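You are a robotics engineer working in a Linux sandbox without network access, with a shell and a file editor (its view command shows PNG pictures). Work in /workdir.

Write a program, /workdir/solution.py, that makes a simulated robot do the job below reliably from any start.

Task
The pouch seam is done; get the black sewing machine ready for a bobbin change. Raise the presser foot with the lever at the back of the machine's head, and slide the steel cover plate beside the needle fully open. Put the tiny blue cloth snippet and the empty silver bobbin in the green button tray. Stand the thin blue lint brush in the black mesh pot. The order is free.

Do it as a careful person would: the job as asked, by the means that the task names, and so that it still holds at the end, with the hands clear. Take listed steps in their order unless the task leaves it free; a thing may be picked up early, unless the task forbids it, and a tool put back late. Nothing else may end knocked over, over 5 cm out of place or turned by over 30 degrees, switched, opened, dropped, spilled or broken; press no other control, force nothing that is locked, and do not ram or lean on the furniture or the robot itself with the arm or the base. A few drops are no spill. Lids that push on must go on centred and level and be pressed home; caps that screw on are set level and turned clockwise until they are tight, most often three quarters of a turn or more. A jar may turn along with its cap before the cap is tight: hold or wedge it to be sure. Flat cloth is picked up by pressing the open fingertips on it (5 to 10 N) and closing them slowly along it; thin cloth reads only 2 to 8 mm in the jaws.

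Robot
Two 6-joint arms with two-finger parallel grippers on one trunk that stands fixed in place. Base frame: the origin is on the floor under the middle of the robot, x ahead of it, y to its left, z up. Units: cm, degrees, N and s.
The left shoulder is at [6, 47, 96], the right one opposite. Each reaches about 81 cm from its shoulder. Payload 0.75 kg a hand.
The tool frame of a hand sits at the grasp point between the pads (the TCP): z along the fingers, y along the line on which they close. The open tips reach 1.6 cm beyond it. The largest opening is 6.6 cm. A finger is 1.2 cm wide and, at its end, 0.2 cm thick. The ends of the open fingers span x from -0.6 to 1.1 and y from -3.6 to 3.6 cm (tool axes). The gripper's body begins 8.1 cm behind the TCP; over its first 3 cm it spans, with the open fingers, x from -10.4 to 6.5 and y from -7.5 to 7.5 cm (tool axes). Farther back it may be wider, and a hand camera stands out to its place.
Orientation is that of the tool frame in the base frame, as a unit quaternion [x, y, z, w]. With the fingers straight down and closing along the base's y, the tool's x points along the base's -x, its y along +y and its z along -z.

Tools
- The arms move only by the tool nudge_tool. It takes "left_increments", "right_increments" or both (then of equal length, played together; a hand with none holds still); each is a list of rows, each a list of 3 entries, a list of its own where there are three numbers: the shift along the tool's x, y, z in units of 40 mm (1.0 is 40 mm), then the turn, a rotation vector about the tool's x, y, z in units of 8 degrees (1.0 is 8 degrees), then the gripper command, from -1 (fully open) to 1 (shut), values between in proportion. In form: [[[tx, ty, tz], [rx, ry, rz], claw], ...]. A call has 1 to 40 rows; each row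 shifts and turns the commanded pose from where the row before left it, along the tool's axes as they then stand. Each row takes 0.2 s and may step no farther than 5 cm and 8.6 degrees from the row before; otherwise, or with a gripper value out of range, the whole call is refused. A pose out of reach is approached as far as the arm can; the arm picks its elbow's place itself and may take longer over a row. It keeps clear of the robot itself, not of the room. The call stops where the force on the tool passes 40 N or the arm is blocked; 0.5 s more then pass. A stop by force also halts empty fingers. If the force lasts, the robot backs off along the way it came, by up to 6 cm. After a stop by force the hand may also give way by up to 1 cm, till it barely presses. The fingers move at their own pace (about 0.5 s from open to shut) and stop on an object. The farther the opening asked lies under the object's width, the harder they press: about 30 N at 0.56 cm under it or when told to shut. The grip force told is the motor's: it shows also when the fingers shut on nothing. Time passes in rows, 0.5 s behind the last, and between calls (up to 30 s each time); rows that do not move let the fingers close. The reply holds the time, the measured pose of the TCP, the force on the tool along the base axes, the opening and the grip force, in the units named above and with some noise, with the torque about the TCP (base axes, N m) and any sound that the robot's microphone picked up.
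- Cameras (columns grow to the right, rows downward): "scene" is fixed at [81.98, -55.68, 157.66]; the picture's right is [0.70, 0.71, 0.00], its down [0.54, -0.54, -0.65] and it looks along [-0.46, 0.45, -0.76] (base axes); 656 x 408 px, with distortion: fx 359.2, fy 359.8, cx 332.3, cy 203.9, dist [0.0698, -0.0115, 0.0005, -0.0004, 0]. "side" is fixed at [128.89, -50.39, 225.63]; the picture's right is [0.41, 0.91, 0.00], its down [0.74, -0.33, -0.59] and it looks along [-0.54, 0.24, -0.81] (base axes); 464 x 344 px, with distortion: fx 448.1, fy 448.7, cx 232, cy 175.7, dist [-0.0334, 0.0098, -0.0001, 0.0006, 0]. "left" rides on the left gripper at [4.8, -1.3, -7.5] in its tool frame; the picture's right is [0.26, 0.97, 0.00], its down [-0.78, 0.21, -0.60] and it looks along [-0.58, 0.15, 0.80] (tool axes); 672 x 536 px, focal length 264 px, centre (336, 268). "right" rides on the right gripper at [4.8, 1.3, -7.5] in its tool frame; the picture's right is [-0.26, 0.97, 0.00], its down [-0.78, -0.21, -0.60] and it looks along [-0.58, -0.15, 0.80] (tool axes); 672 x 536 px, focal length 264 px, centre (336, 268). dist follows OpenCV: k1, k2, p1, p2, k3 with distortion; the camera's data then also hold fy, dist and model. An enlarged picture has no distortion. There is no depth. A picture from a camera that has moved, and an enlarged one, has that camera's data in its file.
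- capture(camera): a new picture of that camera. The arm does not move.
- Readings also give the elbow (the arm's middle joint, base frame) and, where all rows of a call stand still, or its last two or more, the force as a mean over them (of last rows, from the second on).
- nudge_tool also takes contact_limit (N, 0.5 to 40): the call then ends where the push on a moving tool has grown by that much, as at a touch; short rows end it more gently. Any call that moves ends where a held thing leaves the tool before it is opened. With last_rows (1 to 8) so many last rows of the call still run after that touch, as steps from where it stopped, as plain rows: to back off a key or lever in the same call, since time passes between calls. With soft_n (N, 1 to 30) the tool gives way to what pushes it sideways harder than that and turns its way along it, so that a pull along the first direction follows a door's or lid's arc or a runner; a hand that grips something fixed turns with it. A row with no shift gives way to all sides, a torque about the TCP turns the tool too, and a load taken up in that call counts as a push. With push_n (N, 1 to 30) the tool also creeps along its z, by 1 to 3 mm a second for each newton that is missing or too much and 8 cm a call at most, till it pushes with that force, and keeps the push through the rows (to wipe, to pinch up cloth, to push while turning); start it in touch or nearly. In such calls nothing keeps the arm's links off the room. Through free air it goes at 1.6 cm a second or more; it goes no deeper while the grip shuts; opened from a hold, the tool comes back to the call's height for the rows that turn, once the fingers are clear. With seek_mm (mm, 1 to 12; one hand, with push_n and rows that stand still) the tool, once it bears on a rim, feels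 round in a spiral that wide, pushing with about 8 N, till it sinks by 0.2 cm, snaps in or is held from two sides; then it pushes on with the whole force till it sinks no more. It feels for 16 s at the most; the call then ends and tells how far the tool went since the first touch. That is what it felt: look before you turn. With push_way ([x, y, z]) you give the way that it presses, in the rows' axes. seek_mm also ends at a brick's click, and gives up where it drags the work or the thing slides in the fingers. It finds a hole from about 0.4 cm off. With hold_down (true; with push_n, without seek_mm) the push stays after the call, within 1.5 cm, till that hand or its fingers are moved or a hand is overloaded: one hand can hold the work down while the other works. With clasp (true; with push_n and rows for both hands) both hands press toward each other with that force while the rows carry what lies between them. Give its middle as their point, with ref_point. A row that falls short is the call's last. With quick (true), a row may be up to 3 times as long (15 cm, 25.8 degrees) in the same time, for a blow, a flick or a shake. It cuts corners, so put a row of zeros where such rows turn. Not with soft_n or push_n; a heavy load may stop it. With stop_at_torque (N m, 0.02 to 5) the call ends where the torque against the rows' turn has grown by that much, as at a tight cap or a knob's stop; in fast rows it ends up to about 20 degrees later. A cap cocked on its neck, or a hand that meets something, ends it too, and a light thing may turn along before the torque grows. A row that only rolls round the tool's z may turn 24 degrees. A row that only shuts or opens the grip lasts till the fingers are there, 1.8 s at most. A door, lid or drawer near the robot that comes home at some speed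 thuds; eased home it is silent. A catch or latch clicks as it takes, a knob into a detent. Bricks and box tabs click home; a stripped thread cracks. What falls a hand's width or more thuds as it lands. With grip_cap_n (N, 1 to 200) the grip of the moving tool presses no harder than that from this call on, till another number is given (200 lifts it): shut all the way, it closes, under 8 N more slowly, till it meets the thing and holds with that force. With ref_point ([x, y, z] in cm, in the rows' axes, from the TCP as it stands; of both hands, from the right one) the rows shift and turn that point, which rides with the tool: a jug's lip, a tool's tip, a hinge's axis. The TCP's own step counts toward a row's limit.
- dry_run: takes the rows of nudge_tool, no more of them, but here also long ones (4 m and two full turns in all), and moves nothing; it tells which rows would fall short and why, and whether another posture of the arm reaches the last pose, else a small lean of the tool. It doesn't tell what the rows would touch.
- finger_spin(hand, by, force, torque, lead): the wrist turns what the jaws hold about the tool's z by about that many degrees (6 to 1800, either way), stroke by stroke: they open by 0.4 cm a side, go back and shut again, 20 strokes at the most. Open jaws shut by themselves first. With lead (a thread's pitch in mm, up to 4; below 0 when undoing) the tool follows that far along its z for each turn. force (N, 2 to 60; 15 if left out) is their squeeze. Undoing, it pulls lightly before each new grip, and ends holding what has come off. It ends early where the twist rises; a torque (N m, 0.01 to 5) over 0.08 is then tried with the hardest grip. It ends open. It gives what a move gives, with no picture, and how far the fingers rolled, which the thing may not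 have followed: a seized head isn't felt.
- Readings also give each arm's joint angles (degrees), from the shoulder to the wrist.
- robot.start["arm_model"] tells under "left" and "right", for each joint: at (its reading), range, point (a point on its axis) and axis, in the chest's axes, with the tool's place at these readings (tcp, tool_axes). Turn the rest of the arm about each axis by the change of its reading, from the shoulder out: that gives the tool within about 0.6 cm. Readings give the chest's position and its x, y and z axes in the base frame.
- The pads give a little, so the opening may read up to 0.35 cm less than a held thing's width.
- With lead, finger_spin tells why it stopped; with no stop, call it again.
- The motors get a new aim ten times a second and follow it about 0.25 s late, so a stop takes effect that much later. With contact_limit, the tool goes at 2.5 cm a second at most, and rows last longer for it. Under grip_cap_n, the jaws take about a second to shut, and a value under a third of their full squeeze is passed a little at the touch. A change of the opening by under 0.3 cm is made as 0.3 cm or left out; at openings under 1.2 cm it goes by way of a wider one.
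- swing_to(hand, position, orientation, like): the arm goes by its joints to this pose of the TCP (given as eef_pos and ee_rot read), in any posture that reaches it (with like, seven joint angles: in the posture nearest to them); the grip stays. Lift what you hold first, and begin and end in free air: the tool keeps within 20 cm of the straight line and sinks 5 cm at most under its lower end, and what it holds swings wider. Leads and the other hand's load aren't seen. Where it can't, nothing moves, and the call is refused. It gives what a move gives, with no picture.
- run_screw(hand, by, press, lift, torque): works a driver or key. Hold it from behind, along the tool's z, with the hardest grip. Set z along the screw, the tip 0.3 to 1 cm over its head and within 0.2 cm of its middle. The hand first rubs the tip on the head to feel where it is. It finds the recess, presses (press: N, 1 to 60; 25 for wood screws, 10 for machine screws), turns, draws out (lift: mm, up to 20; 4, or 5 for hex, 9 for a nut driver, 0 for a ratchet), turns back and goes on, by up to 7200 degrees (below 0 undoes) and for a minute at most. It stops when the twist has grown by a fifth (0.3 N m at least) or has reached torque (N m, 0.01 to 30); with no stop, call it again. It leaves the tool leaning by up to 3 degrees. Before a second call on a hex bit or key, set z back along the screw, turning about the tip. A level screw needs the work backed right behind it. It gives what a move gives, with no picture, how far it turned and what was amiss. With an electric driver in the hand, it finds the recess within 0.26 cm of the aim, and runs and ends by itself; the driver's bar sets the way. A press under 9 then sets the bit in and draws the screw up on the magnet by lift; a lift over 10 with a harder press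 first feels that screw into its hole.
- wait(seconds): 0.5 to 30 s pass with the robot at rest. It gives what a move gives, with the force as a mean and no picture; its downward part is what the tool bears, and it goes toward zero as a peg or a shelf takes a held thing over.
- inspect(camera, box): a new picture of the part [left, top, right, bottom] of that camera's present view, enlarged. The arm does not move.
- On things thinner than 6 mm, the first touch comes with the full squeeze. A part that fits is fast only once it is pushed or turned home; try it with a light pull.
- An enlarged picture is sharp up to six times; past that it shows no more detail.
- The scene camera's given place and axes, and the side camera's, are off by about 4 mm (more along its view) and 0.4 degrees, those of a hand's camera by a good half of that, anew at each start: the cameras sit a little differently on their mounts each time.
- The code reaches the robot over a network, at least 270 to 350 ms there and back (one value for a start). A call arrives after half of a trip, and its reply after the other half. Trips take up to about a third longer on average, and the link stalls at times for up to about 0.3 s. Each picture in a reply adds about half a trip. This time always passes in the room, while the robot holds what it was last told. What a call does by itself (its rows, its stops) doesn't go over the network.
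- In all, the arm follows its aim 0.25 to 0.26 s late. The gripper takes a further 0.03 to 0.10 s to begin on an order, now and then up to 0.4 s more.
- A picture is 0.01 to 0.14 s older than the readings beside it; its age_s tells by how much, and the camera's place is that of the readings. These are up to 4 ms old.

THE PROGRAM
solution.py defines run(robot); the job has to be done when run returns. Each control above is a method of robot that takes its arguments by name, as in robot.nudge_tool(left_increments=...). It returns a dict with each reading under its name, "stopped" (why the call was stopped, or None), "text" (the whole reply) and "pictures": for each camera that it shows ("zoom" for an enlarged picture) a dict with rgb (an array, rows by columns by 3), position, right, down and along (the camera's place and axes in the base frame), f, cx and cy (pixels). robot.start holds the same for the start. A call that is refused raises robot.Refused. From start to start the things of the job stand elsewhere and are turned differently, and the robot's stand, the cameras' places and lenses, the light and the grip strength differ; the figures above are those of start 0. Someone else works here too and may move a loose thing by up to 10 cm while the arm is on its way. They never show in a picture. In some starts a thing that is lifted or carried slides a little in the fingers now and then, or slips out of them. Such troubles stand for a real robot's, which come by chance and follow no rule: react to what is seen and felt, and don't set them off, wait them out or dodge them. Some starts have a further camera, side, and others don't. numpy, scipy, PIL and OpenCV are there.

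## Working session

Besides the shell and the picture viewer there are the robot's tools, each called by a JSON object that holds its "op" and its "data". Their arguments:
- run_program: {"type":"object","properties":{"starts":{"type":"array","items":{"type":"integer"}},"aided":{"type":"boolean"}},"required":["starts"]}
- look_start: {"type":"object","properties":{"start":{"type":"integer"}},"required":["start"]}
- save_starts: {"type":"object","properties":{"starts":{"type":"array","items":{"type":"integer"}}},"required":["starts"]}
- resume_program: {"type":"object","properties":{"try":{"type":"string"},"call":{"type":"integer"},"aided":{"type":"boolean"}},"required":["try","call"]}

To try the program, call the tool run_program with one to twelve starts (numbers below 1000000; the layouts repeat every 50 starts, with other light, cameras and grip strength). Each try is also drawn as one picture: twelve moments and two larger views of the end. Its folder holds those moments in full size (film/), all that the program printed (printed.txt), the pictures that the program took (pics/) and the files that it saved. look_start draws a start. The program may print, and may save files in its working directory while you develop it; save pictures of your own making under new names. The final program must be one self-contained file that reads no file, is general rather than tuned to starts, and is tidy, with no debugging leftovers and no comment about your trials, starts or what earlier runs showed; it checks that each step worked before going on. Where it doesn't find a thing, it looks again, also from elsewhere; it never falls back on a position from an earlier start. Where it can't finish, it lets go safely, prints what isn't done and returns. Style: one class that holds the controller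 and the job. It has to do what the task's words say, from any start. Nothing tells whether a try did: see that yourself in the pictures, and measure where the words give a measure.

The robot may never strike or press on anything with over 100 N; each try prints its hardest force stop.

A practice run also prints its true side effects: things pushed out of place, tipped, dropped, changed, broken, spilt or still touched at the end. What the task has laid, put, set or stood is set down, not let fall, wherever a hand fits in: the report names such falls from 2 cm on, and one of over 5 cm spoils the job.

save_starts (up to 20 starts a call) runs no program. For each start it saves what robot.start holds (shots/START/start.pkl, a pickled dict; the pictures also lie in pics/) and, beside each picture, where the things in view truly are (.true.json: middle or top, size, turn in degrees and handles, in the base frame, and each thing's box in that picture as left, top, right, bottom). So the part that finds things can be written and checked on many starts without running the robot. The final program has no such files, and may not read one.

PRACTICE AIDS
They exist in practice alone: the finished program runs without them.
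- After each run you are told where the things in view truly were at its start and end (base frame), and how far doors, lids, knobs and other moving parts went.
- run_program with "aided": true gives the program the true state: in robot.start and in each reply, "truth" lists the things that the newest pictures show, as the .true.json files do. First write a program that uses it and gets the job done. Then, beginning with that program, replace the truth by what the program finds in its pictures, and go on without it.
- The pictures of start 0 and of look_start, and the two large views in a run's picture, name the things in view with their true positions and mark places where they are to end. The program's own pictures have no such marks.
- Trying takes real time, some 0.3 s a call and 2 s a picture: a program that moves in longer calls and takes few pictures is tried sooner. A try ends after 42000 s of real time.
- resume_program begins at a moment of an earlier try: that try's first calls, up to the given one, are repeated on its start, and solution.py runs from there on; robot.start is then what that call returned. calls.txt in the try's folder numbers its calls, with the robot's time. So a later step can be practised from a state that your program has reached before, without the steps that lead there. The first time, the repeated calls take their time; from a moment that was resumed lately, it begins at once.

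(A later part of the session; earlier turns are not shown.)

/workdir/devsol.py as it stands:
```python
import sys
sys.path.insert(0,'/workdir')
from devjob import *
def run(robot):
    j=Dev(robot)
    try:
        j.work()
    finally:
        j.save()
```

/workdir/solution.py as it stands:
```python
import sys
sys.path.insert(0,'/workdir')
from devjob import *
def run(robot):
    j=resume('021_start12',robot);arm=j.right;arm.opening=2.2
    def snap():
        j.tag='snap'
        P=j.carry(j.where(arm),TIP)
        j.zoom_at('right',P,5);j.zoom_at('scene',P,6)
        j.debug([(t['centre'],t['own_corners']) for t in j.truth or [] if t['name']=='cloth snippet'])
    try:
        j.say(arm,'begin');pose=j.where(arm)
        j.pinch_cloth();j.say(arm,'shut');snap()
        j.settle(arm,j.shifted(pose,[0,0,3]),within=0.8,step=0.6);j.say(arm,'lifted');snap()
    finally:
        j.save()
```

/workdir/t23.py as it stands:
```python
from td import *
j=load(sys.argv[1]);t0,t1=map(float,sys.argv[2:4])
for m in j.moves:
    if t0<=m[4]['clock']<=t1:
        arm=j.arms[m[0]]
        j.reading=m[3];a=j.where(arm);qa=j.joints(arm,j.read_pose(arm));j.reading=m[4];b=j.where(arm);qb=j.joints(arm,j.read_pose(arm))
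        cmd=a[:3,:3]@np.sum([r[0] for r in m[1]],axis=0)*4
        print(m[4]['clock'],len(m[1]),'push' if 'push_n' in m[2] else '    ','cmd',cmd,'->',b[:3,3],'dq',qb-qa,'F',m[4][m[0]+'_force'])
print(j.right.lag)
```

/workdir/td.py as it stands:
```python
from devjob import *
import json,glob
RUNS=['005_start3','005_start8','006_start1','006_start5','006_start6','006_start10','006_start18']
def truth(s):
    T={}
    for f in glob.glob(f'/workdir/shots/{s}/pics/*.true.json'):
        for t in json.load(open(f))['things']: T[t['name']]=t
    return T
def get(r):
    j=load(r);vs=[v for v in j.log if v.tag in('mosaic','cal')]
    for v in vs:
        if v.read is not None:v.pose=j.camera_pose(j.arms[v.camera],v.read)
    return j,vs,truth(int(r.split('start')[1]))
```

```bash
cd /workdir; cut -c1-130 runs/025_start12/dbg.txt; python t23.py 025_start12 0 180
```

```text
begin t 148.4 p [43.14 -3.61 77.84] F [-2.2, -6.2, 7.9] w 2.24 0.1 q [ 56.  49.  69. -20.  51.  62.] 
press miss [-0.6  -0.03  0.  ] t 151.1 p [43.16 -3.52 77.82] F [-8.1, -11.7, 11.4] w 2.24 0.0 q [ 56.  50.  69. -20.  51.  62.] 
press miss [-0.14 -0.01  0.  ] t 163.7 p [42.56 -3.5  77.87] F [-9.7, -13.4, 10.3] w 2.13 0.1 q [ 56.  48.  71. -21.  50.  63.] 
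shut t 173.4 p [42.65 -3.43 77.84] F [-2.6, -1.6, 11.3] w 0.19 7.9 q [ 56.  49.  71. -21.  50.  64.] 
[]
lifted t 176.8 p [43.16 -3.64 80.3 ] F [3.6, 5.9, -7.1] w 0.19 8.4 q [ 56.  47.  68. -19.  55.  60.] 
[]
151.1 5 push cmd [0. 0. 0.] -> [43.16 -3.52 77.82] dq [-0.04 -0.02  0.09  0.18 -0.43 -0.3 ] F [-8.1, -11.7, 11.4]
153.3 4      cmd [0.33 0.46 6.52] -> [42.82 -3.58 80.71] dq [ 0.27 -2.83 -0.72  1.09  4.36 -1.71] F [-0.4, -0.8, -8.5]
154.6 2      cmd [ 0.27 -0.06  0.99] -> [42.98 -3.46 81.88] dq [-0.24 -1.23 -0.03  0.69  0.28 -0.69] F [0.9, 2.9, -8.7]
156.0 3      cmd [-1.09 -0.61 -5.64] -> [42.7  -3.6  79.15] dq [ 0.36  2.01  1.98 -1.77 -3.79  2.65] F [2.7, 3.0, 5.0]
157.2 1      cmd [0.15 0.49 2.74] -> [42.25 -3.69 79.48] dq [ 0.32 -0.81  0.82  0.13  0.34 -0.15] F [11.8, 18.6, -6.9]
158.3 1      cmd [ 0.44 -0.14 -2.16] -> [42.74 -3.53 79.35] dq [-0.4   0.35 -0.26 -0.03 -1.17  0.16] F [-11.6, -14.7, 3.5]
159.5 1      cmd [-0.38  0.06 -0.09] -> [42.7  -3.49 79.32] dq [ 0.15  0.46 -0.93 -0.01  1.2  -0.1 ] F [-10.9, -17.2, 2.2]
160.5 1      cmd [-0.04  0.12  1.89] -> [42.48 -3.66 79.1 ] dq [ 0.13  0.04  0.33 -0.1   0.24 -0.25] F [12.1, 18.2, -5.7]
161.8 2      cmd [-0.2  -0.61 -3.73] -> [42.5  -3.56 77.88] dq [ 0.02  1.06  0.64 -0.59 -2.26  1.52] F [1.7, 2.7, 5.7]
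163.7 5 push cmd [0. 0. 0.] -> [42.56 -3.5  77.87] dq [ 0.02  0.05 -0.03 -0.22 -0.21  0.19] F [-9.7, -13.4, 10.3]
173.4 11 push cmd [0. 0. 0.] -> [42.65 -3.43 77.84] dq [-0.03  0.16 -0.23 -0.06 -0.08  0.13] F [-2.6, -1.6, 11.3]
176.8 6      cmd [1.14 0.55 5.99] -> [43.16 -3.64 80.3 ] dq [-0.69 -1.58 -2.42  1.95  4.71 -3.06] F [3.6, 5.9, -7.1]
[0.12 1.33 0.4  0.03 0.17 0.04]
```

```bash
cd /workdir; cp devsol.py solution.py
```

```text
(no output)
```

{"op": "run_program", "data": {"starts": [50,51,53,56,58,62,64,66,118,110], "aided": true}}

```text
start 50: the program ran to its end; ended at 409 s after 198 calls; force stops 0; side effects: none; picture: runs/026_start50/film.png
truly, at the start (base frame, cm): presser foot lever middle [39.9, 15.3, 83.9], turned to -0.0 degrees (shut 0.0, open 80.0); slide plate middle [45.0, 10.6, 75.9], slid to 0.0 (shut 0.0, open 5.2); cloth snippet middle [42.2, -7.9, 76.0], its own corners [[42.8, -8.7, 75.8], [42.5, -6.6, 75.8], [41.7, -6.5, 76.0], [41.8, -9.0, 76.2]], 100% lying open; button tray middle [61.1, -13.5, 77.1], turned 4.0 degrees; empty bobbin middle [52.5, -23.2, 76.4], turned 135.0 degrees; lint brush middle [41.2, -23.8, 76.2], turned -110.0 degrees; pen pot middle [61.2, -36.8, 80.7], turned -178.0 degrees; foot pressure screw middle [43.2, 15.4, 95.6], turned to 0.0 degrees (shut -180.0, open 180.0); thread take-up lever middle [45.0, 13.7, 92.0], slid to -0.0 (shut -3.5, open 1.2); thread tension dial middle [43.1, 12.8, 86.1], turned to 0.0 degrees (shut -120.0, open 120.0); needle bar middle [44.6, 15.1, 86.5], slid to 0.77 (shut -0.3, open 2.9); presser foot middle [43.4, 15.0, 81.6], slid to -0.0 (shut 0.0, open 1.0); navy thread spool middle [45.0, 36.8, 96.8], turned 90.0 degrees; bobbin winder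 lever middle [41.9, 41.2, 95.4], turned to 0.0 degrees (shut 0.0, open 50.0); winder spindle middle [46.2, 40.8, 95.0], turned to 0.0 degrees (shut 0.0, open 360.0); table leaf middle [47.9, -20.1, 74.9], turned to -0.0 degrees (shut 0.0, open 119.0)
truly, at the end (base frame, cm): presser foot lever middle [38.0, 15.3, 88.2], turned to 80.0 degrees (shut 0.0, open 80.0); slide plate middle [45.0, 5.4, 75.9], slid to 5.2 (shut 0.0, open 5.2); cloth snippet middle [61.2, -14.4, 77.0], its own corners [[61.7, -14.7, 76.6], [61.6, -13.9, 77.3], [60.9, -14.1, 76.9], [60.7, -15.2, 76.7]], 70% lying open; button tray middle [61.1, -13.5, 77.1], turned 4.0 degrees; empty bobbin middle [63.3, -13.4, 77.1], turned -169.0 degrees; lint brush middle [61.8, -37.6, 82.6], turned -39.0 degrees; pen pot middle [61.2, -36.8, 80.7], turned -178.0 degrees; pink bobbin middle [39.0, -35.2, 76.4], turned 90.0 degrees; hand crank middle [45.0, 54.8, 95.6], turned to -0.0 degrees (shut 0.0, open 360.0); white thread spool middle [37.2, 84.4, 77.9], turned 90.0 degrees
truly, parts that move: presser foot lever turns from 0 (shut) to 80 (open) degrees: -0 at the start, -0 to 80 on the way, 80 at the end; slide plate slides from 0 (shut) to 52 (open) mm: 0 at the start, 0 to 52 on the way, 52 at the end; foot pressure screw turns from -180 (shut) to 180 (open) degrees: 0 at the start, 0 to 0 on the way, 0 at the end; thread take-up lever slides from -35 (shut) to 12 (open) mm: -0 at the start, -0 to -0 on the way, -0 at the end; thread tension dial turns from -120 (shut) to 120 (open) degrees: 0 at the start, 0 to 0 on the way, 0 at the end; needle bar slides from -3 (shut) to 29 (open) mm: 7.7 at the start, 7.7 to 7.7 on the way, 7.7 at the end; presser foot slides from 0 (shut) to 10 (open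) mm: -0 at the start, -0 to 8.3 on the way, 8.3 at the end; bobbin winder lever turns from 0 (shut) to 50 (open) degrees: 0 at the start, 0 to 0 on the way, 0 at the end
All done.

start 51: the program ran to its end; ended at 449 s after 202 calls; force stops 0; side effects: none; picture: runs/026_start51/film.png
truly, at the start (base frame, cm): presser foot lever middle [34.9, 20.3, 83.9], turned to -0.0 degrees (shut 0.0, open 80.0); slide plate middle [40.0, 15.6, 75.9], slid to 0.0 (shut 0.0, open 5.2); cloth snippet middle [37.2, -2.9, 76.0], its own corners [[37.8, -3.7, 75.8], [37.5, -1.6, 75.8], [36.7, -1.5, 76.0], [36.8, -4.0, 76.2]], 100% lying open; button tray middle [53.8, -1.6, 77.1], turned 140.0 degrees; empty bobbin middle [40.2, -9.1, 76.4], turned 68.0 degrees; lint brush middle [39.9, -15.8, 76.2], turned -24.0 degrees; pen pot middle [37.3, -31.5, 80.7], turned -118.0 degrees; foot pressure screw middle [38.2, 20.4, 95.6], turned to 0.0 degrees (shut -180.0, open 180.0); thread take-up lever middle [40.0, 18.7, 92.0], slid to -0.0 (shut -3.5, open 1.2); thread tension dial middle [38.1, 17.8, 86.1], turned to 0.0 degrees (shut -120.0, open 120.0); needle bar middle [39.6, 20.1, 86.5], slid to 0.77 (shut -0.3, open 2.9); navy thread spool middle [40.0, 41.8, 96.8], turned 90.0 degrees; table leaf middle [42.9, -15.1, 74.9], turned to -0.0 degrees (shut 0.0, open 119.0); presser foot middle [38.4, 20.0, 81.6], slid to -0.0 (shut 0.0, open 1.0); pink bobbin middle [27.1, -25.0, 76.4], turned 90.0 degrees; bobbin winder lever middle [36.9, 46.2, 95.4], turned to 0.0 degrees (shut 0.0, open 50.0)
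truly, at the end (base frame, cm): presser foot lever middle [33.0, 20.3, 88.2], turned to 80.0 degrees (shut 0.0, open 80.0); slide plate middle [40.0, 10.5, 75.9], slid to 5.17 (shut 0.0, open 5.2); cloth snippet middle [53.4, -2.5, 76.7], its own corners [[54.2, -2.3, 77.0], [53.1, -2.0, 76.3], [52.2, -2.0, 76.5], [53.9, -3.1, 76.3]], 74% lying open; button tray middle [53.8, -1.6, 77.1], turned 140.0 degrees; empty bobbin middle [54.4, 0.8, 77.2], turned 12.0 degrees; lint brush middle [37.3, -31.8, 83.7], turned -154.0 degrees; pen pot middle [37.3, -31.5, 80.7], turned -118.0 degrees; hand crank middle [40.0, 59.8, 95.6], turned to -0.0 degrees (shut 0.0, open 360.0); bobbin winder lever middle [36.9, 46.2, 95.4], turned to 0.0 degrees (shut 0.0, open 50.0); pink thread spool middle [29.5, 83.0, 77.9], turned 90.0 degrees; hand wheel middle [40.0, 51.9, 90.3], turned to -0.0 degrees (shut 0.0, open 360.0); pink bobbin middle [27.1, -25.0, 76.4], turned 90.0 degrees; winder spindle middle [41.2, 45.8, 95.0], turned to 0.0 degrees (shut 0.0, open 360.0); black thread spool middle [27.9, 92.4, 77.9], turned 90.0 degrees; white thread spool middle [32.2, 89.4, 77.9], turned 90.0 degrees; navy thread spool middle [40.0, 41.8, 96.8], turned 90.0 degrees
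truly, parts that move: presser foot lever turns from 0 (shut) to 80 (open) degrees: -0 at the start, -0 to 80 on the way, 80 at the end; slide plate slides from 0 (shut) to 52 (open) mm: 0 at the start, 0 to 52 on the way, 51.7 at the end; foot pressure screw turns from -180 (shut) to 180 (open) degrees: 0 at the start, 0 to 0 on the way, 0 at the end; thread take-up lever slides from -35 (shut) to 12 (open) mm: -0 at the start, -0 to -0 on the way, -0 at the end; thread tension dial turns from -120 (shut) to 120 (open) degrees: 0 at the start, 0 to 0 on the way, 0 at the end; needle bar slides from -3 (shut) to 29 (open) mm: 7.7 at the start, 7.7 to 7.7 on the way, 7.7 at the end; table leaf turns from 0 (shut) to 119 (open) degrees: -0 at the start, -0 to -0 on the way, -0 at the end; presser foot slides from 0 (shut) to 10 (open) mm: -0 at the start, -0 to 8.3 on the way, 8.3 at the end
All done.

start 53: the program ran to its end; ended at 503 s after 243 calls; force stops 0; side effects: none; picture: runs/026_start53/film.png
truly, at the start (base frame, cm): presser foot lever middle [34.9, 25.3, 83.9], turned to -0.0 degrees (shut 0.0, open 80.0); slide plate middle [40.0, 20.6, 75.9], slid to 0.0 (shut 0.0, open 5.2); cloth snippet middle [37.2, 2.1, 76.0], its own corners [[37.8, 1.3, 75.8], [37.5, 3.4, 75.8], [36.7, 3.5, 76.0], [36.8, 1.0, 76.2]], 100% lying open; button tray middle [44.3, 0.8, 77.1], turned 179.0 degrees; empty bobbin middle [58.3, -16.8, 76.4], turned -66.0 degrees; lint brush middle [39.8, -12.2, 76.2], turned 167.0 degrees; pen pot middle [43.0, -23.3, 80.7], turned -52.0 degrees; foot pressure screw middle [38.2, 25.4, 95.6], turned to 0.0 degrees (shut -180.0, open 180.0); thread take-up lever middle [40.0, 23.7, 92.0], slid to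 -0.0 (shut -3.5, open 1.2); needle bar middle [39.6, 25.1, 86.5], slid to 0.77 (shut -0.3, open 2.9); thread tension dial middle [38.1, 22.8, 86.1], turned to 0.0 degrees (shut -120.0, open 120.0); presser foot middle [38.4, 25.0, 81.6], slid to -0.0 (shut 0.0, open 1.0); navy thread spool middle [40.0, 46.8, 96.8], turned 90.0 degrees; winder spindle middle [41.2, 50.8, 95.0], turned to 0.0 degrees (shut 0.0, open 360.0); bobbin winder lever middle [36.9, 51.2, 95.4], turned to 0.0 degrees (shut 0.0, open 50.0); button middle [41.2, -1.7, 76.4], turned 110.0 degrees
truly, at the end (base frame, cm): presser foot lever middle [33.0, 25.3, 88.2], turned to 80.0 degrees (shut 0.0, open 80.0); slide plate middle [40.0, 15.4, 75.9], slid to 5.2 (shut 0.0, open 5.2); cloth snippet middle [43.8, 1.5, 76.6], its own corners [[43.2, 2.0, 76.4], [44.1, 0.6, 76.8], [44.3, 1.4, 76.7], [44.2, 2.4, 76.5]], 95% lying open; button tray middle [44.3, 0.8, 77.1], turned 179.0 degrees; empty bobbin middle [44.2, 2.8, 77.1], turned -39.0 degrees; lint brush middle [43.0, -23.3, 83.7], turned -146.0 degrees; pen pot middle [43.0, -23.3, 80.7], turned -52.0 degrees; hand crank middle [40.0, 64.8, 95.6], turned to -0.0 degrees (shut 0.0, open 360.0); bobbin winder lever middle [36.9, 51.2, 95.4], turned to 0.0 degrees (shut 0.0, open 50.0); hand wheel middle [40.0, 56.9, 90.3], turned to -0.0 degrees (shut 0.0, open 360.0); winder spindle middle [41.2, 50.8, 95.0], turned to 0.0 degrees (shut 0.0, open 360.0); navy thread spool middle [40.0, 46.8, 96.8], turned 90.0 degrees; pink thread spool middle [29.5, 88.0, 77.9], turned 90.0 degrees
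truly, parts that move: presser foot lever turns from 0 (shut) to 80 (open) degrees: -0 at the start, -0 to 80 on the way, 80 at the end; slide plate slides from 0 (shut) to 52 (open) mm: 0 at the start, 0 to 52 on the way, 52 at the end; foot pressure screw turns from -180 (shut) to 180 (open) degrees: 0 at the start, 0 to 0 on the way, 0 at the end; thread take-up lever slides from -35 (shut) to 12 (open) mm: -0 at the start, -0 to -0 on the way, -0 at the end; needle bar slides from -3 (shut) to 29 (open) mm: 7.7 at the start, 7.7 to 7.7 on the way, 7.7 at the end; thread tension dial turns from -120 (shut) to 120 (open) degrees: 0 at the start, 0 to 0 on the way, 0 at the end; presser foot slides from 0 (shut) to 10 (open) mm: -0 at the start, -0 to 8.3 on the way, 8.3 at the end; winder spindle turns from 0 (shut) to 360 (open) degrees: 0 at the start, 0 to 0 on the way, 0 at the end
All done.

start 56: the program ran to its end; ended at 575 s after 302 calls; force stops 0; side effects: none; picture: runs/026_start56/film.png
truly, at the start (base frame, cm): presser foot lever middle [34.9, 20.3, 83.9], turned to -0.0 degrees (shut 0.0, open 80.0); slide plate middle [40.0, 15.6, 75.9], slid to 0.0 (shut 0.0, open 5.2); cloth snippet middle [37.2, -2.8, 76.0], its own corners [[37.8, -3.7, 75.8], [37.5, -1.6, 75.8], [36.7, -1.5, 76.0], [36.8, -4.0, 76.2]], 100% lying open; button tray middle [53.9, -0.5, 77.2], turned -57.0 degrees; empty bobbin middle [53.3, -20.1, 76.4], turned -167.0 degrees; lint brush middle [55.3, -9.8, 76.2], turned 1.0 degrees; pen pot middle [55.1, -31.6, 80.7], turned 48.0 degrees; foot pressure screw middle [38.2, 20.4, 95.6], turned to 0.0 degrees (shut -180.0, open 180.0); thread take-up lever middle [40.0, 18.7, 92.0], slid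 to -0.0 (shut -3.5, open 1.2); thread tension dial middle [38.1, 17.8, 86.1], turned to 0.0 degrees (shut -120.0, open 120.0); needle bar middle [39.6, 20.1, 86.5], slid to 0.77 (shut -0.3, open 2.9); presser foot middle [38.4, 20.0, 81.6], slid to -0.0 (shut 0.0, open 1.0); table leaf middle [42.9, -15.1, 74.9], turned to -0.0 degrees (shut 0.0, open 119.0); navy thread spool middle [40.0, 41.8, 96.8], turned 90.0 degrees; pink bobbin middle [34.0, -28.2, 76.4], turned 90.0 degrees; button middle [49.7, 0.6, 76.4], turned -62.0 degrees
truly, at the end (base frame, cm): presser foot lever middle [33.0, 20.3, 88.2], turned to 80.0 degrees (shut 0.0, open 80.0); slide plate middle [40.0, 10.5, 75.9], slid to 5.15 (shut 0.0, open 5.2); cloth snippet middle [53.3, -1.1, 76.8], its own corners [[53.3, -0.4, 77.2], [52.6, -1.1, 76.4], [52.5, -1.9, 76.3], [54.3, -0.7, 76.7]], 88% lying open; button tray middle [53.9, -0.5, 77.2], turned -57.0 degrees; empty bobbin middle [56.4, -0.4, 77.2], turned -115.0 degrees; lint brush middle [55.3, -9.8, 76.2], turned 1.0 degrees; pen pot middle [55.1, -31.6, 80.7], turned 48.0 degrees; hand crank middle [40.0, 59.8, 95.6], turned to -0.0 degrees (shut 0.0, open 360.0); pink thread spool middle [29.5, 83.0, 77.9], turned 90.0 degrees; bobbin winder lever middle [36.8, 46.2, 95.4], turned to 0.0 degrees (shut 0.0, open 50.0); hand wheel middle [40.0, 51.9, 90.3], turned to -0.0 degrees (shut 0.0, open 360.0); pink bobbin middle [34.0, -28.2, 76.4], turned 90.0 degrees; black thread spool middle [27.9, 92.4, 77.9], turned 90.0 degrees; white thread spool middle [32.2, 89.4, 77.9], turned 90.0 degrees; winder spindle middle [41.2, 45.8, 95.0], turned to 0.0 degrees (shut 0.0, open 360.0); navy thread spool middle [40.0, 41.8, 96.8], turned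 90.0 degrees
truly, parts that move: presser foot lever turns from 0 (shut) to 80 (open) degrees: -0 at the start, -0 to 80 on the way, 80 at the end; slide plate slides from 0 (shut) to 52 (open) mm: 0 at the start, 0 to 52 on the way, 51.5 at the end; foot pressure screw turns from -180 (shut) to 180 (open) degrees: 0 at the start, 0 to 0 on the way, 0 at the end; thread take-up lever slides from -35 (shut) to 12 (open) mm: -0 at the start, -0 to -0 on the way, -0 at the end; thread tension dial turns from -120 (shut) to 120 (open) degrees: 0 at the start, 0 to 0 on the way, 0 at the end; needle bar slides from -3 (shut) to 29 (open) mm: 7.7 at the start, 7.7 to 7.7 on the way, 7.7 at the end; presser foot slides from 0 (shut) to 10 (open) mm: -0 at the start, -0 to 8.3 on the way, 8.3 at the end; table leaf turns from 0 (shut) to 119 (open) degrees: -0 at the start, -0 to -0 on the way, -0 at the end
Not done: stand the lint brush in the pot

start 58: the program ran to its end; ended at 485 s after 219 calls; force stops 0; side effects: none; picture: runs/026_start58/film.png
truly, at the start (base frame, cm): presser foot lever middle [39.9, 15.3, 83.9], turned to -0.0 degrees (shut 0.0, open 80.0); slide plate middle [45.0, 10.6, 75.9], slid to 0.0 (shut 0.0, open 5.2); cloth snippet middle [42.2, -7.9, 76.0], its own corners [[42.8, -8.7, 75.8], [42.5, -6.6, 75.8], [41.7, -6.5, 76.0], [41.8, -9.0, 76.2]], 100% lying open; button tray middle [59.7, -8.9, 77.1], turned -7.0 degrees; empty bobbin middle [56.1, -19.2, 76.4], turned 4.0 degrees; lint brush middle [58.9, -24.3, 76.2], turned -10.0 degrees; pen pot middle [54.5, -34.1, 80.7], turned 131.0 degrees; foot pressure screw middle [43.2, 15.4, 95.6], turned to 0.0 degrees (shut -180.0, open 180.0); thread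 take-up lever middle [45.0, 13.7, 92.0], slid to -0.0 (shut -3.5, open 1.2); thread tension dial middle [43.1, 12.8, 86.1], turned to 0.0 degrees (shut -120.0, open 120.0); needle bar middle [44.6, 15.1, 86.5], slid to 0.77 (shut -0.3, open 2.9); presser foot middle [43.4, 15.0, 81.6], slid to -0.0 (shut 0.0, open 1.0); navy thread spool middle [45.0, 36.8, 96.8], turned 90.0 degrees; bobbin winder lever middle [41.9, 41.2, 95.4], turned to 0.0 degrees (shut 0.0, open 50.0); winder spindle middle [46.2, 40.8, 95.0], turned to 0.0 degrees (shut 0.0, open 360.0); table leaf middle [47.9, -20.1, 74.9], turned to -0.0 degrees (shut 0.0, open 119.0)
truly, at the end (base frame, cm): presser foot lever middle [38.0, 15.3, 88.2], turned to 80.0 degrees (shut 0.0, open 80.0); slide plate middle [45.0, 5.5, 75.9], slid to 5.16 (shut 0.0, open 5.2); cloth snippet middle [61.2, -7.6, 76.8], its own corners [[61.4, -7.3, 77.0], [61.1, -7.1, 76.6], [60.5, -7.6, 76.2], [61.4, -8.0, 76.2]], 59% lying open; button tray middle [59.7, -8.9, 77.1], turned -7.0 degrees; empty bobbin middle [58.5, -8.5, 77.1], turned 36.0 degrees; lint brush middle [56.2, -36.2, 83.6], turned -66.0 degrees; pen pot middle [54.5, -34.1, 80.7], turned 131.0 degrees; pink bobbin middle [39.0, -36.6, 76.4], turned 90.0 degrees; hand crank middle [45.0, 54.8, 95.6], turned to -0.0 degrees (shut 0.0, open 360.0); pink thread spool middle [34.5, 78.0, 77.9], turned 90.0 degrees; black thread spool middle [32.9, 87.4, 77.9], turned 90.0 degrees; white thread spool middle [37.2, 84.4, 77.9], turned 90.0 degrees; bobbin winder lever middle [41.9, 41.2, 95.4], turned to 0.0 degrees (shut 0.0, open 50.0)
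truly, parts that move: presser foot lever turns from 0 (shut) to 80 (open) degrees: -0 at the start, -0 to 80 on the way, 80 at the end; slide plate slides from 0 (shut) to 52 (open) mm: 0 at the start, 0 to 52 on the way, 51.6 at the end; foot pressure screw turns from -180 (shut) to 180 (open) degrees: 0 at the start, 0 to 0 on the way, 0 at the end; thread take-up lever slides from -35 (shut) to 12 (open) mm: -0 at the start, -0 to -0 on the way, -0 at the end; thread tension dial turns from -120 (shut) to 120 (open) degrees: 0 at the start, 0 to 0 on the way, 0 at the end; needle bar slides from -3 (shut) to 29 (open) mm: 7.7 at the start, 7.7 to 7.7 on the way, 7.7 at the end; presser foot slides from 0 (shut) to 10 (open) mm: -0 at the start, -0 to 8.3 on the way, 8.3 at the end; bobbin winder lever turns from 0 (shut) to 50 (open) degrees: 0 at the start, 0 to 0 on the way, 0 at the end
All done.

start 62: the program ran to its end; ended at 390 s after 194 calls; force stops 0; side effects: none; picture: runs/026_start62/film.png
truly, at the start (base frame, cm): presser foot lever middle [39.9, 20.3, 83.9], turned to -0.0 degrees (shut 0.0, open 80.0); slide plate middle [45.0, 15.6, 75.9], slid to 0.0 (shut 0.0, open 5.2); cloth snippet middle [42.2, -2.9, 76.0], its own corners [[42.8, -3.7, 75.8], [42.5, -1.6, 75.8], [41.7, -1.5, 76.0], [41.8, -4.0, 76.2]], 100% lying open; button tray middle [57.9, 1.3, 77.2], turned 60.0 degrees; empty bobbin middle [53.7, -9.1, 76.4], turned 174.0 degrees; lint brush middle [39.4, -20.7, 76.2], turned 64.0 degrees; pen pot middle [60.8, -29.1, 80.7], turned 81.0 degrees; foot pressure screw middle [43.2, 20.4, 95.6], turned to 0.0 degrees (shut -180.0, open 180.0); thread take-up lever middle [45.0, 18.7, 92.0], slid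 to -0.0 (shut -3.5, open 1.2); thread tension dial middle [43.1, 17.8, 86.1], turned to 0.0 degrees (shut -120.0, open 120.0); needle bar middle [44.6, 20.1, 86.5], slid to 0.77 (shut -0.3, open 2.9); presser foot middle [43.4, 20.0, 81.6], slid to -0.0 (shut 0.0, open 1.0); navy thread spool middle [45.0, 41.8, 96.8], turned 90.0 degrees; bobbin winder lever middle [41.9, 46.2, 95.4], turned to 0.0 degrees (shut 0.0, open 50.0); winder spindle middle [46.2, 45.8, 95.0], turned to 0.0 degrees (shut 0.0, open 360.0); table leaf middle [47.9, -15.1, 74.9], turned to -0.0 degrees (shut 0.0, open 119.0)
truly, at the end (base frame, cm): presser foot lever middle [38.0, 20.3, 88.2], turned to 80.0 degrees (shut 0.0, open 80.0); slide plate middle [45.0, 10.4, 75.9], slid to 5.19 (shut 0.0, open 5.2); cloth snippet middle [58.9, 2.1, 77.0], its own corners [[59.5, 2.8, 77.0], [58.5, 1.9, 77.4], [58.6, 1.0, 77.4], [58.4, 3.0, 76.9]], 86% lying open; button tray middle [57.9, 1.3, 77.2], turned 60.0 degrees; empty bobbin middle [55.9, 0.0, 77.2], turned 163.0 degrees; lint brush middle [61.2, -28.9, 83.7], turned -169.0 degrees; pen pot middle [60.8, -29.1, 80.7], turned 81.0 degrees; hand crank middle [45.0, 59.8, 95.6], turned to -0.0 degrees (shut 0.0, open 360.0); pink bobbin middle [39.0, -31.4, 76.4], turned 90.0 degrees; pink thread spool middle [34.5, 83.0, 77.9], turned 90.0 degrees; bobbin winder lever middle [41.9, 46.2, 95.4], turned to 0.0 degrees (shut 0.0, open 50.0); hand wheel middle [45.0, 51.9, 90.3], turned to -0.0 degrees (shut 0.0, open 360.0); black thread spool middle [32.9, 92.4, 77.9], turned 90.0 degrees
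truly, parts that move: presser foot lever turns from 0 (shut) to 80 (open) degrees: -0 at the start, -0 to 80 on the way, 80 at the end; slide plate slides from 0 (shut) to 52 (open) mm: 0 at the start, 0 to 52 on the way, 51.9 at the end; foot pressure screw turns from -180 (shut) to 180 (open) degrees: 0 at the start, 0 to 0 on the way, 0 at the end; thread take-up lever slides from -35 (shut) to 12 (open) mm: -0 at the start, -0 to -0 on the way, -0 at the end; thread tension dial turns from -120 (shut) to 120 (open) degrees: 0 at the start, 0 to 0 on the way, 0 at the end; needle bar slides from -3 (shut) to 29 (open) mm: 7.7 at the start, 7.7 to 7.7 on the way, 7.7 at the end; presser foot slides from 0 (shut) to 10 (open) mm: -0 at the start, -0 to 8.3 on the way, 8.3 at the end; bobbin winder lever turns from 0 (shut) to 50 (open) degrees: 0 at the start, 0 to 0 on the way, 0 at the end
All done.

start 64: the program ran to its end; ended at 650 s after 304 calls; force stops 0; side effects: none; picture: runs/026_start64/film.png
truly, at the start (base frame, cm): presser foot lever middle [34.9, 20.3, 83.9], turned to -0.0 degrees (shut 0.0, open 80.0); slide plate middle [40.0, 15.6, 75.9], slid to 0.0 (shut 0.0, open 5.2); cloth snippet middle [37.2, -2.8, 76.0], its own corners [[37.8, -3.7, 75.8], [37.5, -1.6, 75.8], [36.7, -1.5, 76.0], [36.8, -4.0, 76.2]], 100% lying open; button tray middle [44.8, 1.0, 77.1], turned 68.0 degrees; empty bobbin middle [58.4, -19.8, 76.4], turned 159.0 degrees; lint brush middle [44.6, -16.5, 76.2], turned -20.0 degrees; pen pot middle [50.4, -27.5, 80.7], turned 99.0 degrees; foot pressure screw middle [38.2, 20.4, 95.6], turned to 0.0 degrees (shut -180.0, open 180.0); thread take-up lever middle [40.0, 18.7, 92.0],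 slid to -0.0 (shut -3.5, open 1.2); thread tension dial middle [38.1, 17.8, 86.1], turned to 0.0 degrees (shut -120.0, open 120.0); needle bar middle [39.6, 20.1, 86.5], slid to 0.77 (shut -0.3, open 2.9); presser foot middle [38.4, 20.0, 81.6], slid to -0.0 (shut 0.0, open 1.0); navy thread spool middle [40.0, 41.8, 96.8], turned 90.0 degrees; button middle [43.6, 4.8, 76.4], turned -1.0 degrees; button middle [42.7, 1.4, 76.4], turned -38.0 degrees; bobbin winder lever middle [36.8, 46.2, 95.4], turned to 0.0 degrees (shut 0.0, open 50.0)
truly, at the end (base frame, cm): presser foot lever middle [33.0, 20.3, 88.2], turned to 80.0 degrees (shut 0.0, open 80.0); slide plate middle [40.0, 10.5, 75.9], slid to 5.13 (shut 0.0, open 5.2); cloth snippet middle [45.3, 0.9, 76.9], its own corners [[45.6, 1.7, 77.2], [44.8, -0.1, 77.2], [45.4, -0.2, 76.6], [46.2, 1.7, 76.7]], 77% lying open; button tray middle [45.0, 0.9, 77.1], turned 69.0 degrees; empty bobbin middle [43.3, -0.9, 77.1], turned -128.0 degrees; lint brush middle [51.1, -28.3, 82.6], turned -47.0 degrees; pen pot middle [50.4, -27.5, 80.7], turned 99.0 degrees; hand crank middle [40.0, 59.8, 95.6], turned to -0.0 degrees (shut 0.0, open 360.0); bobbin winder lever middle [36.8, 46.2, 95.4], turned to 0.0 degrees (shut 0.0, open 50.0); pink thread spool middle [29.5, 83.0, 77.9], turned 90.0 degrees; pink bobbin middle [34.0, -30.0, 76.4], turned 90.0 degrees; hand wheel middle [40.0, 51.9, 90.3], turned to -0.0 degrees (shut 0.0, open 360.0); winder spindle middle [41.2, 45.8, 95.0], turned to 0.0 degrees (shut 0.0, open 360.0); black thread spool middle [27.9, 92.4, 77.9], turned 90.0 degrees; white thread spool middle [32.2, 89.4, 77.9], turned 90.0 degrees; navy thread spool middle [40.0, 41.8, 96.8], turned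 90.0 degrees
truly, parts that move: presser foot lever turns from 0 (shut) to 80 (open) degrees: -0 at the start, -0 to 80 on the way, 80 at the end; slide plate slides from 0 (shut) to 52 (open) mm: 0 at the start, 0 to 52 on the way, 51.3 at the end; foot pressure screw turns from -180 (shut) to 180 (open) degrees: 0 at the start, 0 to 0 on the way, 0 at the end; thread take-up lever slides from -35 (shut) to 12 (open) mm: -0 at the start, -0 to -0 on the way, -0 at the end; thread tension dial turns from -120 (shut) to 120 (open) degrees: 0 at the start, 0 to 0 on the way, 0 at the end; needle bar slides from -3 (shut) to 29 (open) mm: 7.7 at the start, 7.7 to 7.7 on the way, 7.7 at the end; presser foot slides from 0 (shut) to 10 (open) mm: -0 at the start, -0 to 8.3 on the way, 8.3 at the end; bobbin winder lever turns from 0 (shut) to 50 (open) degrees: 0 at the start, 0 to 0 on the way, 0 at the end
All done.

start 66: the program ran to its end; ended at 415 s after 201 calls; force stops 0; side effects: none; picture: runs/026_start66/film.png
truly, at the start (base frame, cm): presser foot lever middle [34.9, 25.3, 83.9], turned to -0.0 degrees (shut 0.0, open 80.0); slide plate middle [40.0, 20.6, 75.9], slid to 0.0 (shut 0.0, open 5.2); cloth snippet middle [37.2, 2.1, 76.0], its own corners [[37.8, 1.3, 75.8], [37.5, 3.4, 75.8], [36.7, 3.5, 76.0], [36.8, 1.0, 76.2]], 100% lying open; button tray middle [50.0, 7.3, 77.2], turned -87.0 degrees; empty bobbin middle [56.2, -18.6, 76.4], turned -31.0 degrees; lint brush middle [48.8, -9.7, 76.2], turned -80.0 degrees; pen pot middle [43.1, -27.2, 80.7], turned -161.0 degrees; foot pressure screw middle [38.2, 25.4, 95.6], turned to 0.0 degrees (shut -180.0, open 180.0); thread take-up lever middle [40.0, 23.7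, 92.0], slid to -0.0 (shut -3.5, open 1.2); thread tension dial middle [38.1, 22.8, 86.1], turned to 0.0 degrees (shut -120.0, open 120.0); needle bar middle [39.6, 25.1, 86.5], slid to 0.77 (shut -0.3, open 2.9); table leaf middle [42.9, -10.1, 74.9], turned to -0.0 degrees (shut 0.0, open 119.0); presser foot middle [38.4, 25.0, 81.6], slid to -0.0 (shut 0.0, open 1.0); navy thread spool middle [40.0, 46.8, 96.8], turned 90.0 degrees; button middle [47.2, 5.0, 76.4], turned -18.0 degrees; button middle [47.1, 7.9, 76.4], turned -55.0 degrees
truly, at the end (base frame, cm): presser foot lever middle [33.0, 25.3, 88.2], turned to 80.0 degrees (shut 0.0, open 80.0); slide plate middle [40.0, 15.4, 75.9], slid to 5.19 (shut 0.0, open 5.2); cloth snippet middle [49.7, 7.6, 77.2], its own corners [[49.2, 8.1, 76.8], [49.6, 7.0, 77.1], [49.9, 6.4, 77.6], [50.3, 8.1, 76.7]], 77% lying open; button tray middle [50.0, 7.3, 77.2], turned -87.0 degrees; empty bobbin middle [49.8, 9.2, 77.3], turned -51.0 degrees; lint brush middle [43.3, -27.1, 83.7], turned -43.0 degrees; pen pot middle [43.1, -27.2, 80.7], turned -161.0 degrees; hand crank middle [40.0, 64.8, 95.6], turned to -0.0 degrees (shut 0.0, open 360.0); bobbin winder lever middle [36.9, 51.2, 95.4], turned to 0.0 degrees (shut 0.0, open 50.0); hand wheel middle [40.0, 56.9, 90.3], turned to -0.0 degrees (shut 0.0, open 360.0); winder spindle middle [41.2, 50.8, 95.0], turned to 0.0 degrees (shut 0.0, open 360.0); navy thread spool middle [40.0, 46.8, 96.8], turned 90.0 degrees; pink thread spool middle [29.5, 88.0, 77.9], turned 90.0 degrees; pink bobbin middle [34.0, -27.5, 76.4], turned 90.0 degrees
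truly, parts that move: presser foot lever turns from 0 (shut) to 80 (open) degrees: -0 at the start, -0 to 80 on the way, 80 at the end; slide plate slides from 0 (shut) to 52 (open) mm: 0 at the start, 0 to 52 on the way, 51.9 at the end; foot pressure screw turns from -180 (shut) to 180 (open) degrees: 0 at the start, 0 to 0 on the way, 0 at the end; thread take-up lever slides from -35 (shut) to 12 (open) mm: -0 at the start, -0 to -0 on the way, -0 at the end; thread tension dial turns from -120 (shut) to 120 (open) degrees: 0 at the start, 0 to 0 on the way, 0 at the end; needle bar slides from -3 (shut) to 29 (open) mm: 7.7 at the start, 7.7 to 7.7 on the way, 7.7 at the end; table leaf turns from 0 (shut) to 119 (open) degrees: -0 at the start, -0 to -0 on the way, -0 at the end; presser foot slides from 0 (shut) to 10 (open) mm: -0 at the start, -0 to 8.3 on the way, 8.3 at the end
All done.

start 118: the program ran to its end; ended at 394 s after 202 calls; force stops 0; side effects: none; picture: runs/026_start118/film.png
truly, at the start (base frame, cm): presser foot lever middle [39.9, 20.3, 83.9], turned to -0.0 degrees (shut 0.0, open 80.0); slide plate middle [45.0, 15.6, 75.9], slid to 0.0 (shut 0.0, open 5.2); cloth snippet middle [42.2, -2.9, 76.0], its own corners [[42.8, -3.7, 75.8], [42.5, -1.6, 75.8], [41.7, -1.5, 76.0], [41.8, -4.0, 76.2]], 100% lying open; button tray middle [61.4, -7.9, 77.1], turned -19.0 degrees; empty bobbin middle [59.2, -16.8, 76.4], turned -17.0 degrees; lint brush middle [37.3, -11.7, 76.2], turned 36.0 degrees; pen pot middle [56.7, -25.7, 80.7], turned -79.0 degrees; foot pressure screw middle [43.2, 20.4, 95.6], turned to 0.0 degrees (shut -180.0, open 180.0); thread take-up lever middle [45.0, 18.7, 92.0],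 slid to -0.0 (shut -3.5, open 1.2); thread tension dial middle [43.1, 17.8, 86.1], turned to 0.0 degrees (shut -120.0, open 120.0); needle bar middle [44.6, 20.1, 86.5], slid to 0.77 (shut -0.3, open 2.9); navy thread spool middle [45.0, 41.8, 96.8], turned 90.0 degrees; presser foot middle [43.4, 20.0, 81.6], slid to -0.0 (shut 0.0, open 1.0); pink bobbin middle [39.0, -28.4, 76.4], turned 90.0 degrees; table leaf middle [47.9, -15.1, 74.9], turned to -0.0 degrees (shut 0.0, open 119.0); bobbin winder lever middle [41.9, 46.2, 95.4], turned to 0.0 degrees (shut 0.0, open 50.0)
truly, at the end (base frame, cm): presser foot lever middle [38.0, 20.3, 88.2], turned to 80.0 degrees (shut 0.0, open 80.0); slide plate middle [45.0, 10.6, 75.9], slid to 5.03 (shut 0.0, open 5.2); cloth snippet middle [63.3, -6.6, 76.7], its own corners [[63.8, -6.7, 76.7], [63.3, -5.9, 76.3], [62.5, -6.0, 76.2], [63.2, -7.7, 76.6]], 77% lying open; button tray middle [61.4, -7.9, 77.1], turned -19.0 degrees; empty bobbin middle [59.9, -9.0, 77.1], turned 60.0 degrees; lint brush middle [56.5, -24.7, 82.6], turned 88.0 degrees; pen pot middle [56.7, -25.7, 80.7], turned -79.0 degrees; hand crank middle [45.0, 59.8, 95.6], turned to -0.0 degrees (shut 0.0, open 360.0); pink thread spool middle [34.5, 83.0, 77.9], turned 90.0 degrees; bobbin winder lever middle [41.9, 46.2, 95.4], turned to 0.0 degrees (shut 0.0, open 50.0); pink bobbin middle [39.0, -28.4, 76.4], turned 90.0 degrees; hand wheel middle [45.0, 51.9, 90.3], turned to -0.0 degrees (shut 0.0, open 360.0); black thread spool middle [32.9, 92.4, 77.9], turned 90.0 degrees
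truly, parts that move: presser foot lever turns from 0 (shut) to 80 (open) degrees: -0 at the start, -0 to 80 on the way, 80 at the end; slide plate slides from 0 (shut) to 52 (open) mm: 0 at the start, 0 to 52 on the way, 50.3 at the end; foot pressure screw turns from -180 (shut) to 180 (open) degrees: 0 at the start, 0 to 0 on the way, 0 at the end; thread take-up lever slides from -35 (shut) to 12 (open) mm: -0 at the start, -0 to -0 on the way, -0 at the end; thread tension dial turns from -120 (shut) to 120 (open) degrees: 0 at the start, 0 to 0 on the way, 0 at the end; needle bar slides from -3 (shut) to 29 (open) mm: 7.7 at the start, 7.7 to 7.7 on the way, 7.7 at the end; presser foot slides from 0 (shut) to 10 (open) mm: -0 at the start, -0 to 8.3 on the way, 8.3 at the end; table leaf turns from 0 (shut) to 119 (open) degrees: -0 at the start, -0 to -0 on the way, -0 at the end
All done.

start 110: the program ran to its end; ended at 411 s after 191 calls; force stops 0; side effects: none; picture: runs/026_start110/film.png
truly, at the start (base frame, cm): presser foot lever middle [34.9, 25.3, 83.9], turned to -0.0 degrees (shut 0.0, open 80.0); slide plate middle [40.0, 20.6, 75.9], slid to 0.0 (shut 0.0, open 5.2); cloth snippet middle [37.2, 2.1, 76.0], its own corners [[37.8, 1.3, 75.8], [37.5, 3.4, 75.8], [36.7, 3.5, 76.0], [36.8, 1.0, 76.2]], 100% lying open; button tray middle [49.4, 6.8, 77.1], turned -149.0 degrees; empty bobbin middle [51.2, -4.1, 76.4], turned 168.0 degrees; lint brush middle [36.3, -16.6, 76.2], turned -103.0 degrees; pen pot middle [48.2, -27.8, 80.7], turned -47.0 degrees; foot pressure screw middle [38.2, 25.4, 95.6], turned to 0.0 degrees (shut -180.0, open 180.0); thread take-up lever middle [40.0, 23.7, 92.0], slid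 to -0.0 (shut -3.5, open 1.2); thread tension dial middle [38.1, 22.8, 86.1], turned to 0.0 degrees (shut -120.0, open 120.0); needle bar middle [39.6, 25.1, 86.5], slid to 0.77 (shut -0.3, open 2.9); table leaf middle [42.9, -10.1, 74.9], turned to -0.0 degrees (shut 0.0, open 119.0); pink bobbin middle [27.6, -20.0, 76.4], turned 90.0 degrees; presser foot middle [38.4, 25.0, 81.6], slid to -0.0 (shut 0.0, open 1.0); navy thread spool middle [40.0, 46.8, 96.8], turned 90.0 degrees; button middle [48.1, 3.1, 76.4], turned 142.0 degrees
truly, at the end (base frame, cm): presser foot lever middle [33.0, 25.3, 88.2], turned to 80.0 degrees (shut 0.0, open 80.0); slide plate middle [40.0, 15.4, 75.9], slid to 5.2 (shut 0.0, open 5.2); cloth snippet middle [49.5, 6.7, 77.1], its own corners [[50.1, 7.0, 77.7], [49.0, 7.0, 76.7], [48.3, 6.7, 76.7], [50.4, 6.8, 76.7]], 74% lying open; button tray middle [49.4, 6.8, 77.1], turned -149.0 degrees; empty bobbin middle [51.2, 8.2, 77.2], turned 124.0 degrees; lint brush middle [48.7, -28.7, 82.6], turned -57.0 degrees; pen pot middle [48.2, -27.8, 80.7], turned -47.0 degrees; hand crank middle [40.0, 64.8, 95.6], turned to -0.0 degrees (shut 0.0, open 360.0); bobbin winder lever middle [36.9, 51.2, 95.4], turned to 0.0 degrees (shut 0.0, open 50.0); hand wheel middle [40.0, 56.9, 90.3], turned to -0.0 degrees (shut 0.0, open 360.0); winder spindle middle [41.2, 50.8, 95.0], turned to 0.0 degrees (shut 0.0, open 360.0); navy thread spool middle [40.0, 46.8, 96.8], turned 90.0 degrees; pink thread spool middle [29.5, 88.0, 77.9], turned 90.0 degrees
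truly, parts that move: presser foot lever turns from 0 (shut) to 80 (open) degrees: -0 at the start, -0 to 80 on the way, 80 at the end; slide plate slides from 0 (shut) to 52 (open) mm: 0 at the start, 0 to 52 on the way, 52 at the end; foot pressure screw turns from -180 (shut) to 180 (open) degrees: 0 at the start, 0 to 0 on the way, 0 at the end; thread take-up lever slides from -35 (shut) to 12 (open) mm: -0 at the start, -0 to -0 on the way, -0 at the end; thread tension dial turns from -120 (shut) to 120 (open) degrees: 0 at the start, 0 to 0 on the way, 0 at the end; needle bar slides from -3 (shut) to 29 (open) mm: 7.7 at the start, 7.7 to 7.7 on the way, 7.7 at the end; table leaf turns from 0 (shut) to 119 (open) degrees: -0 at the start, -0 to -0 on the way, -0 at the end; presser foot slides from 0 (shut) to 10 (open) mm: -0 at the start, -0 to 8.3 on the way, 8.3 at the end
All done.
```

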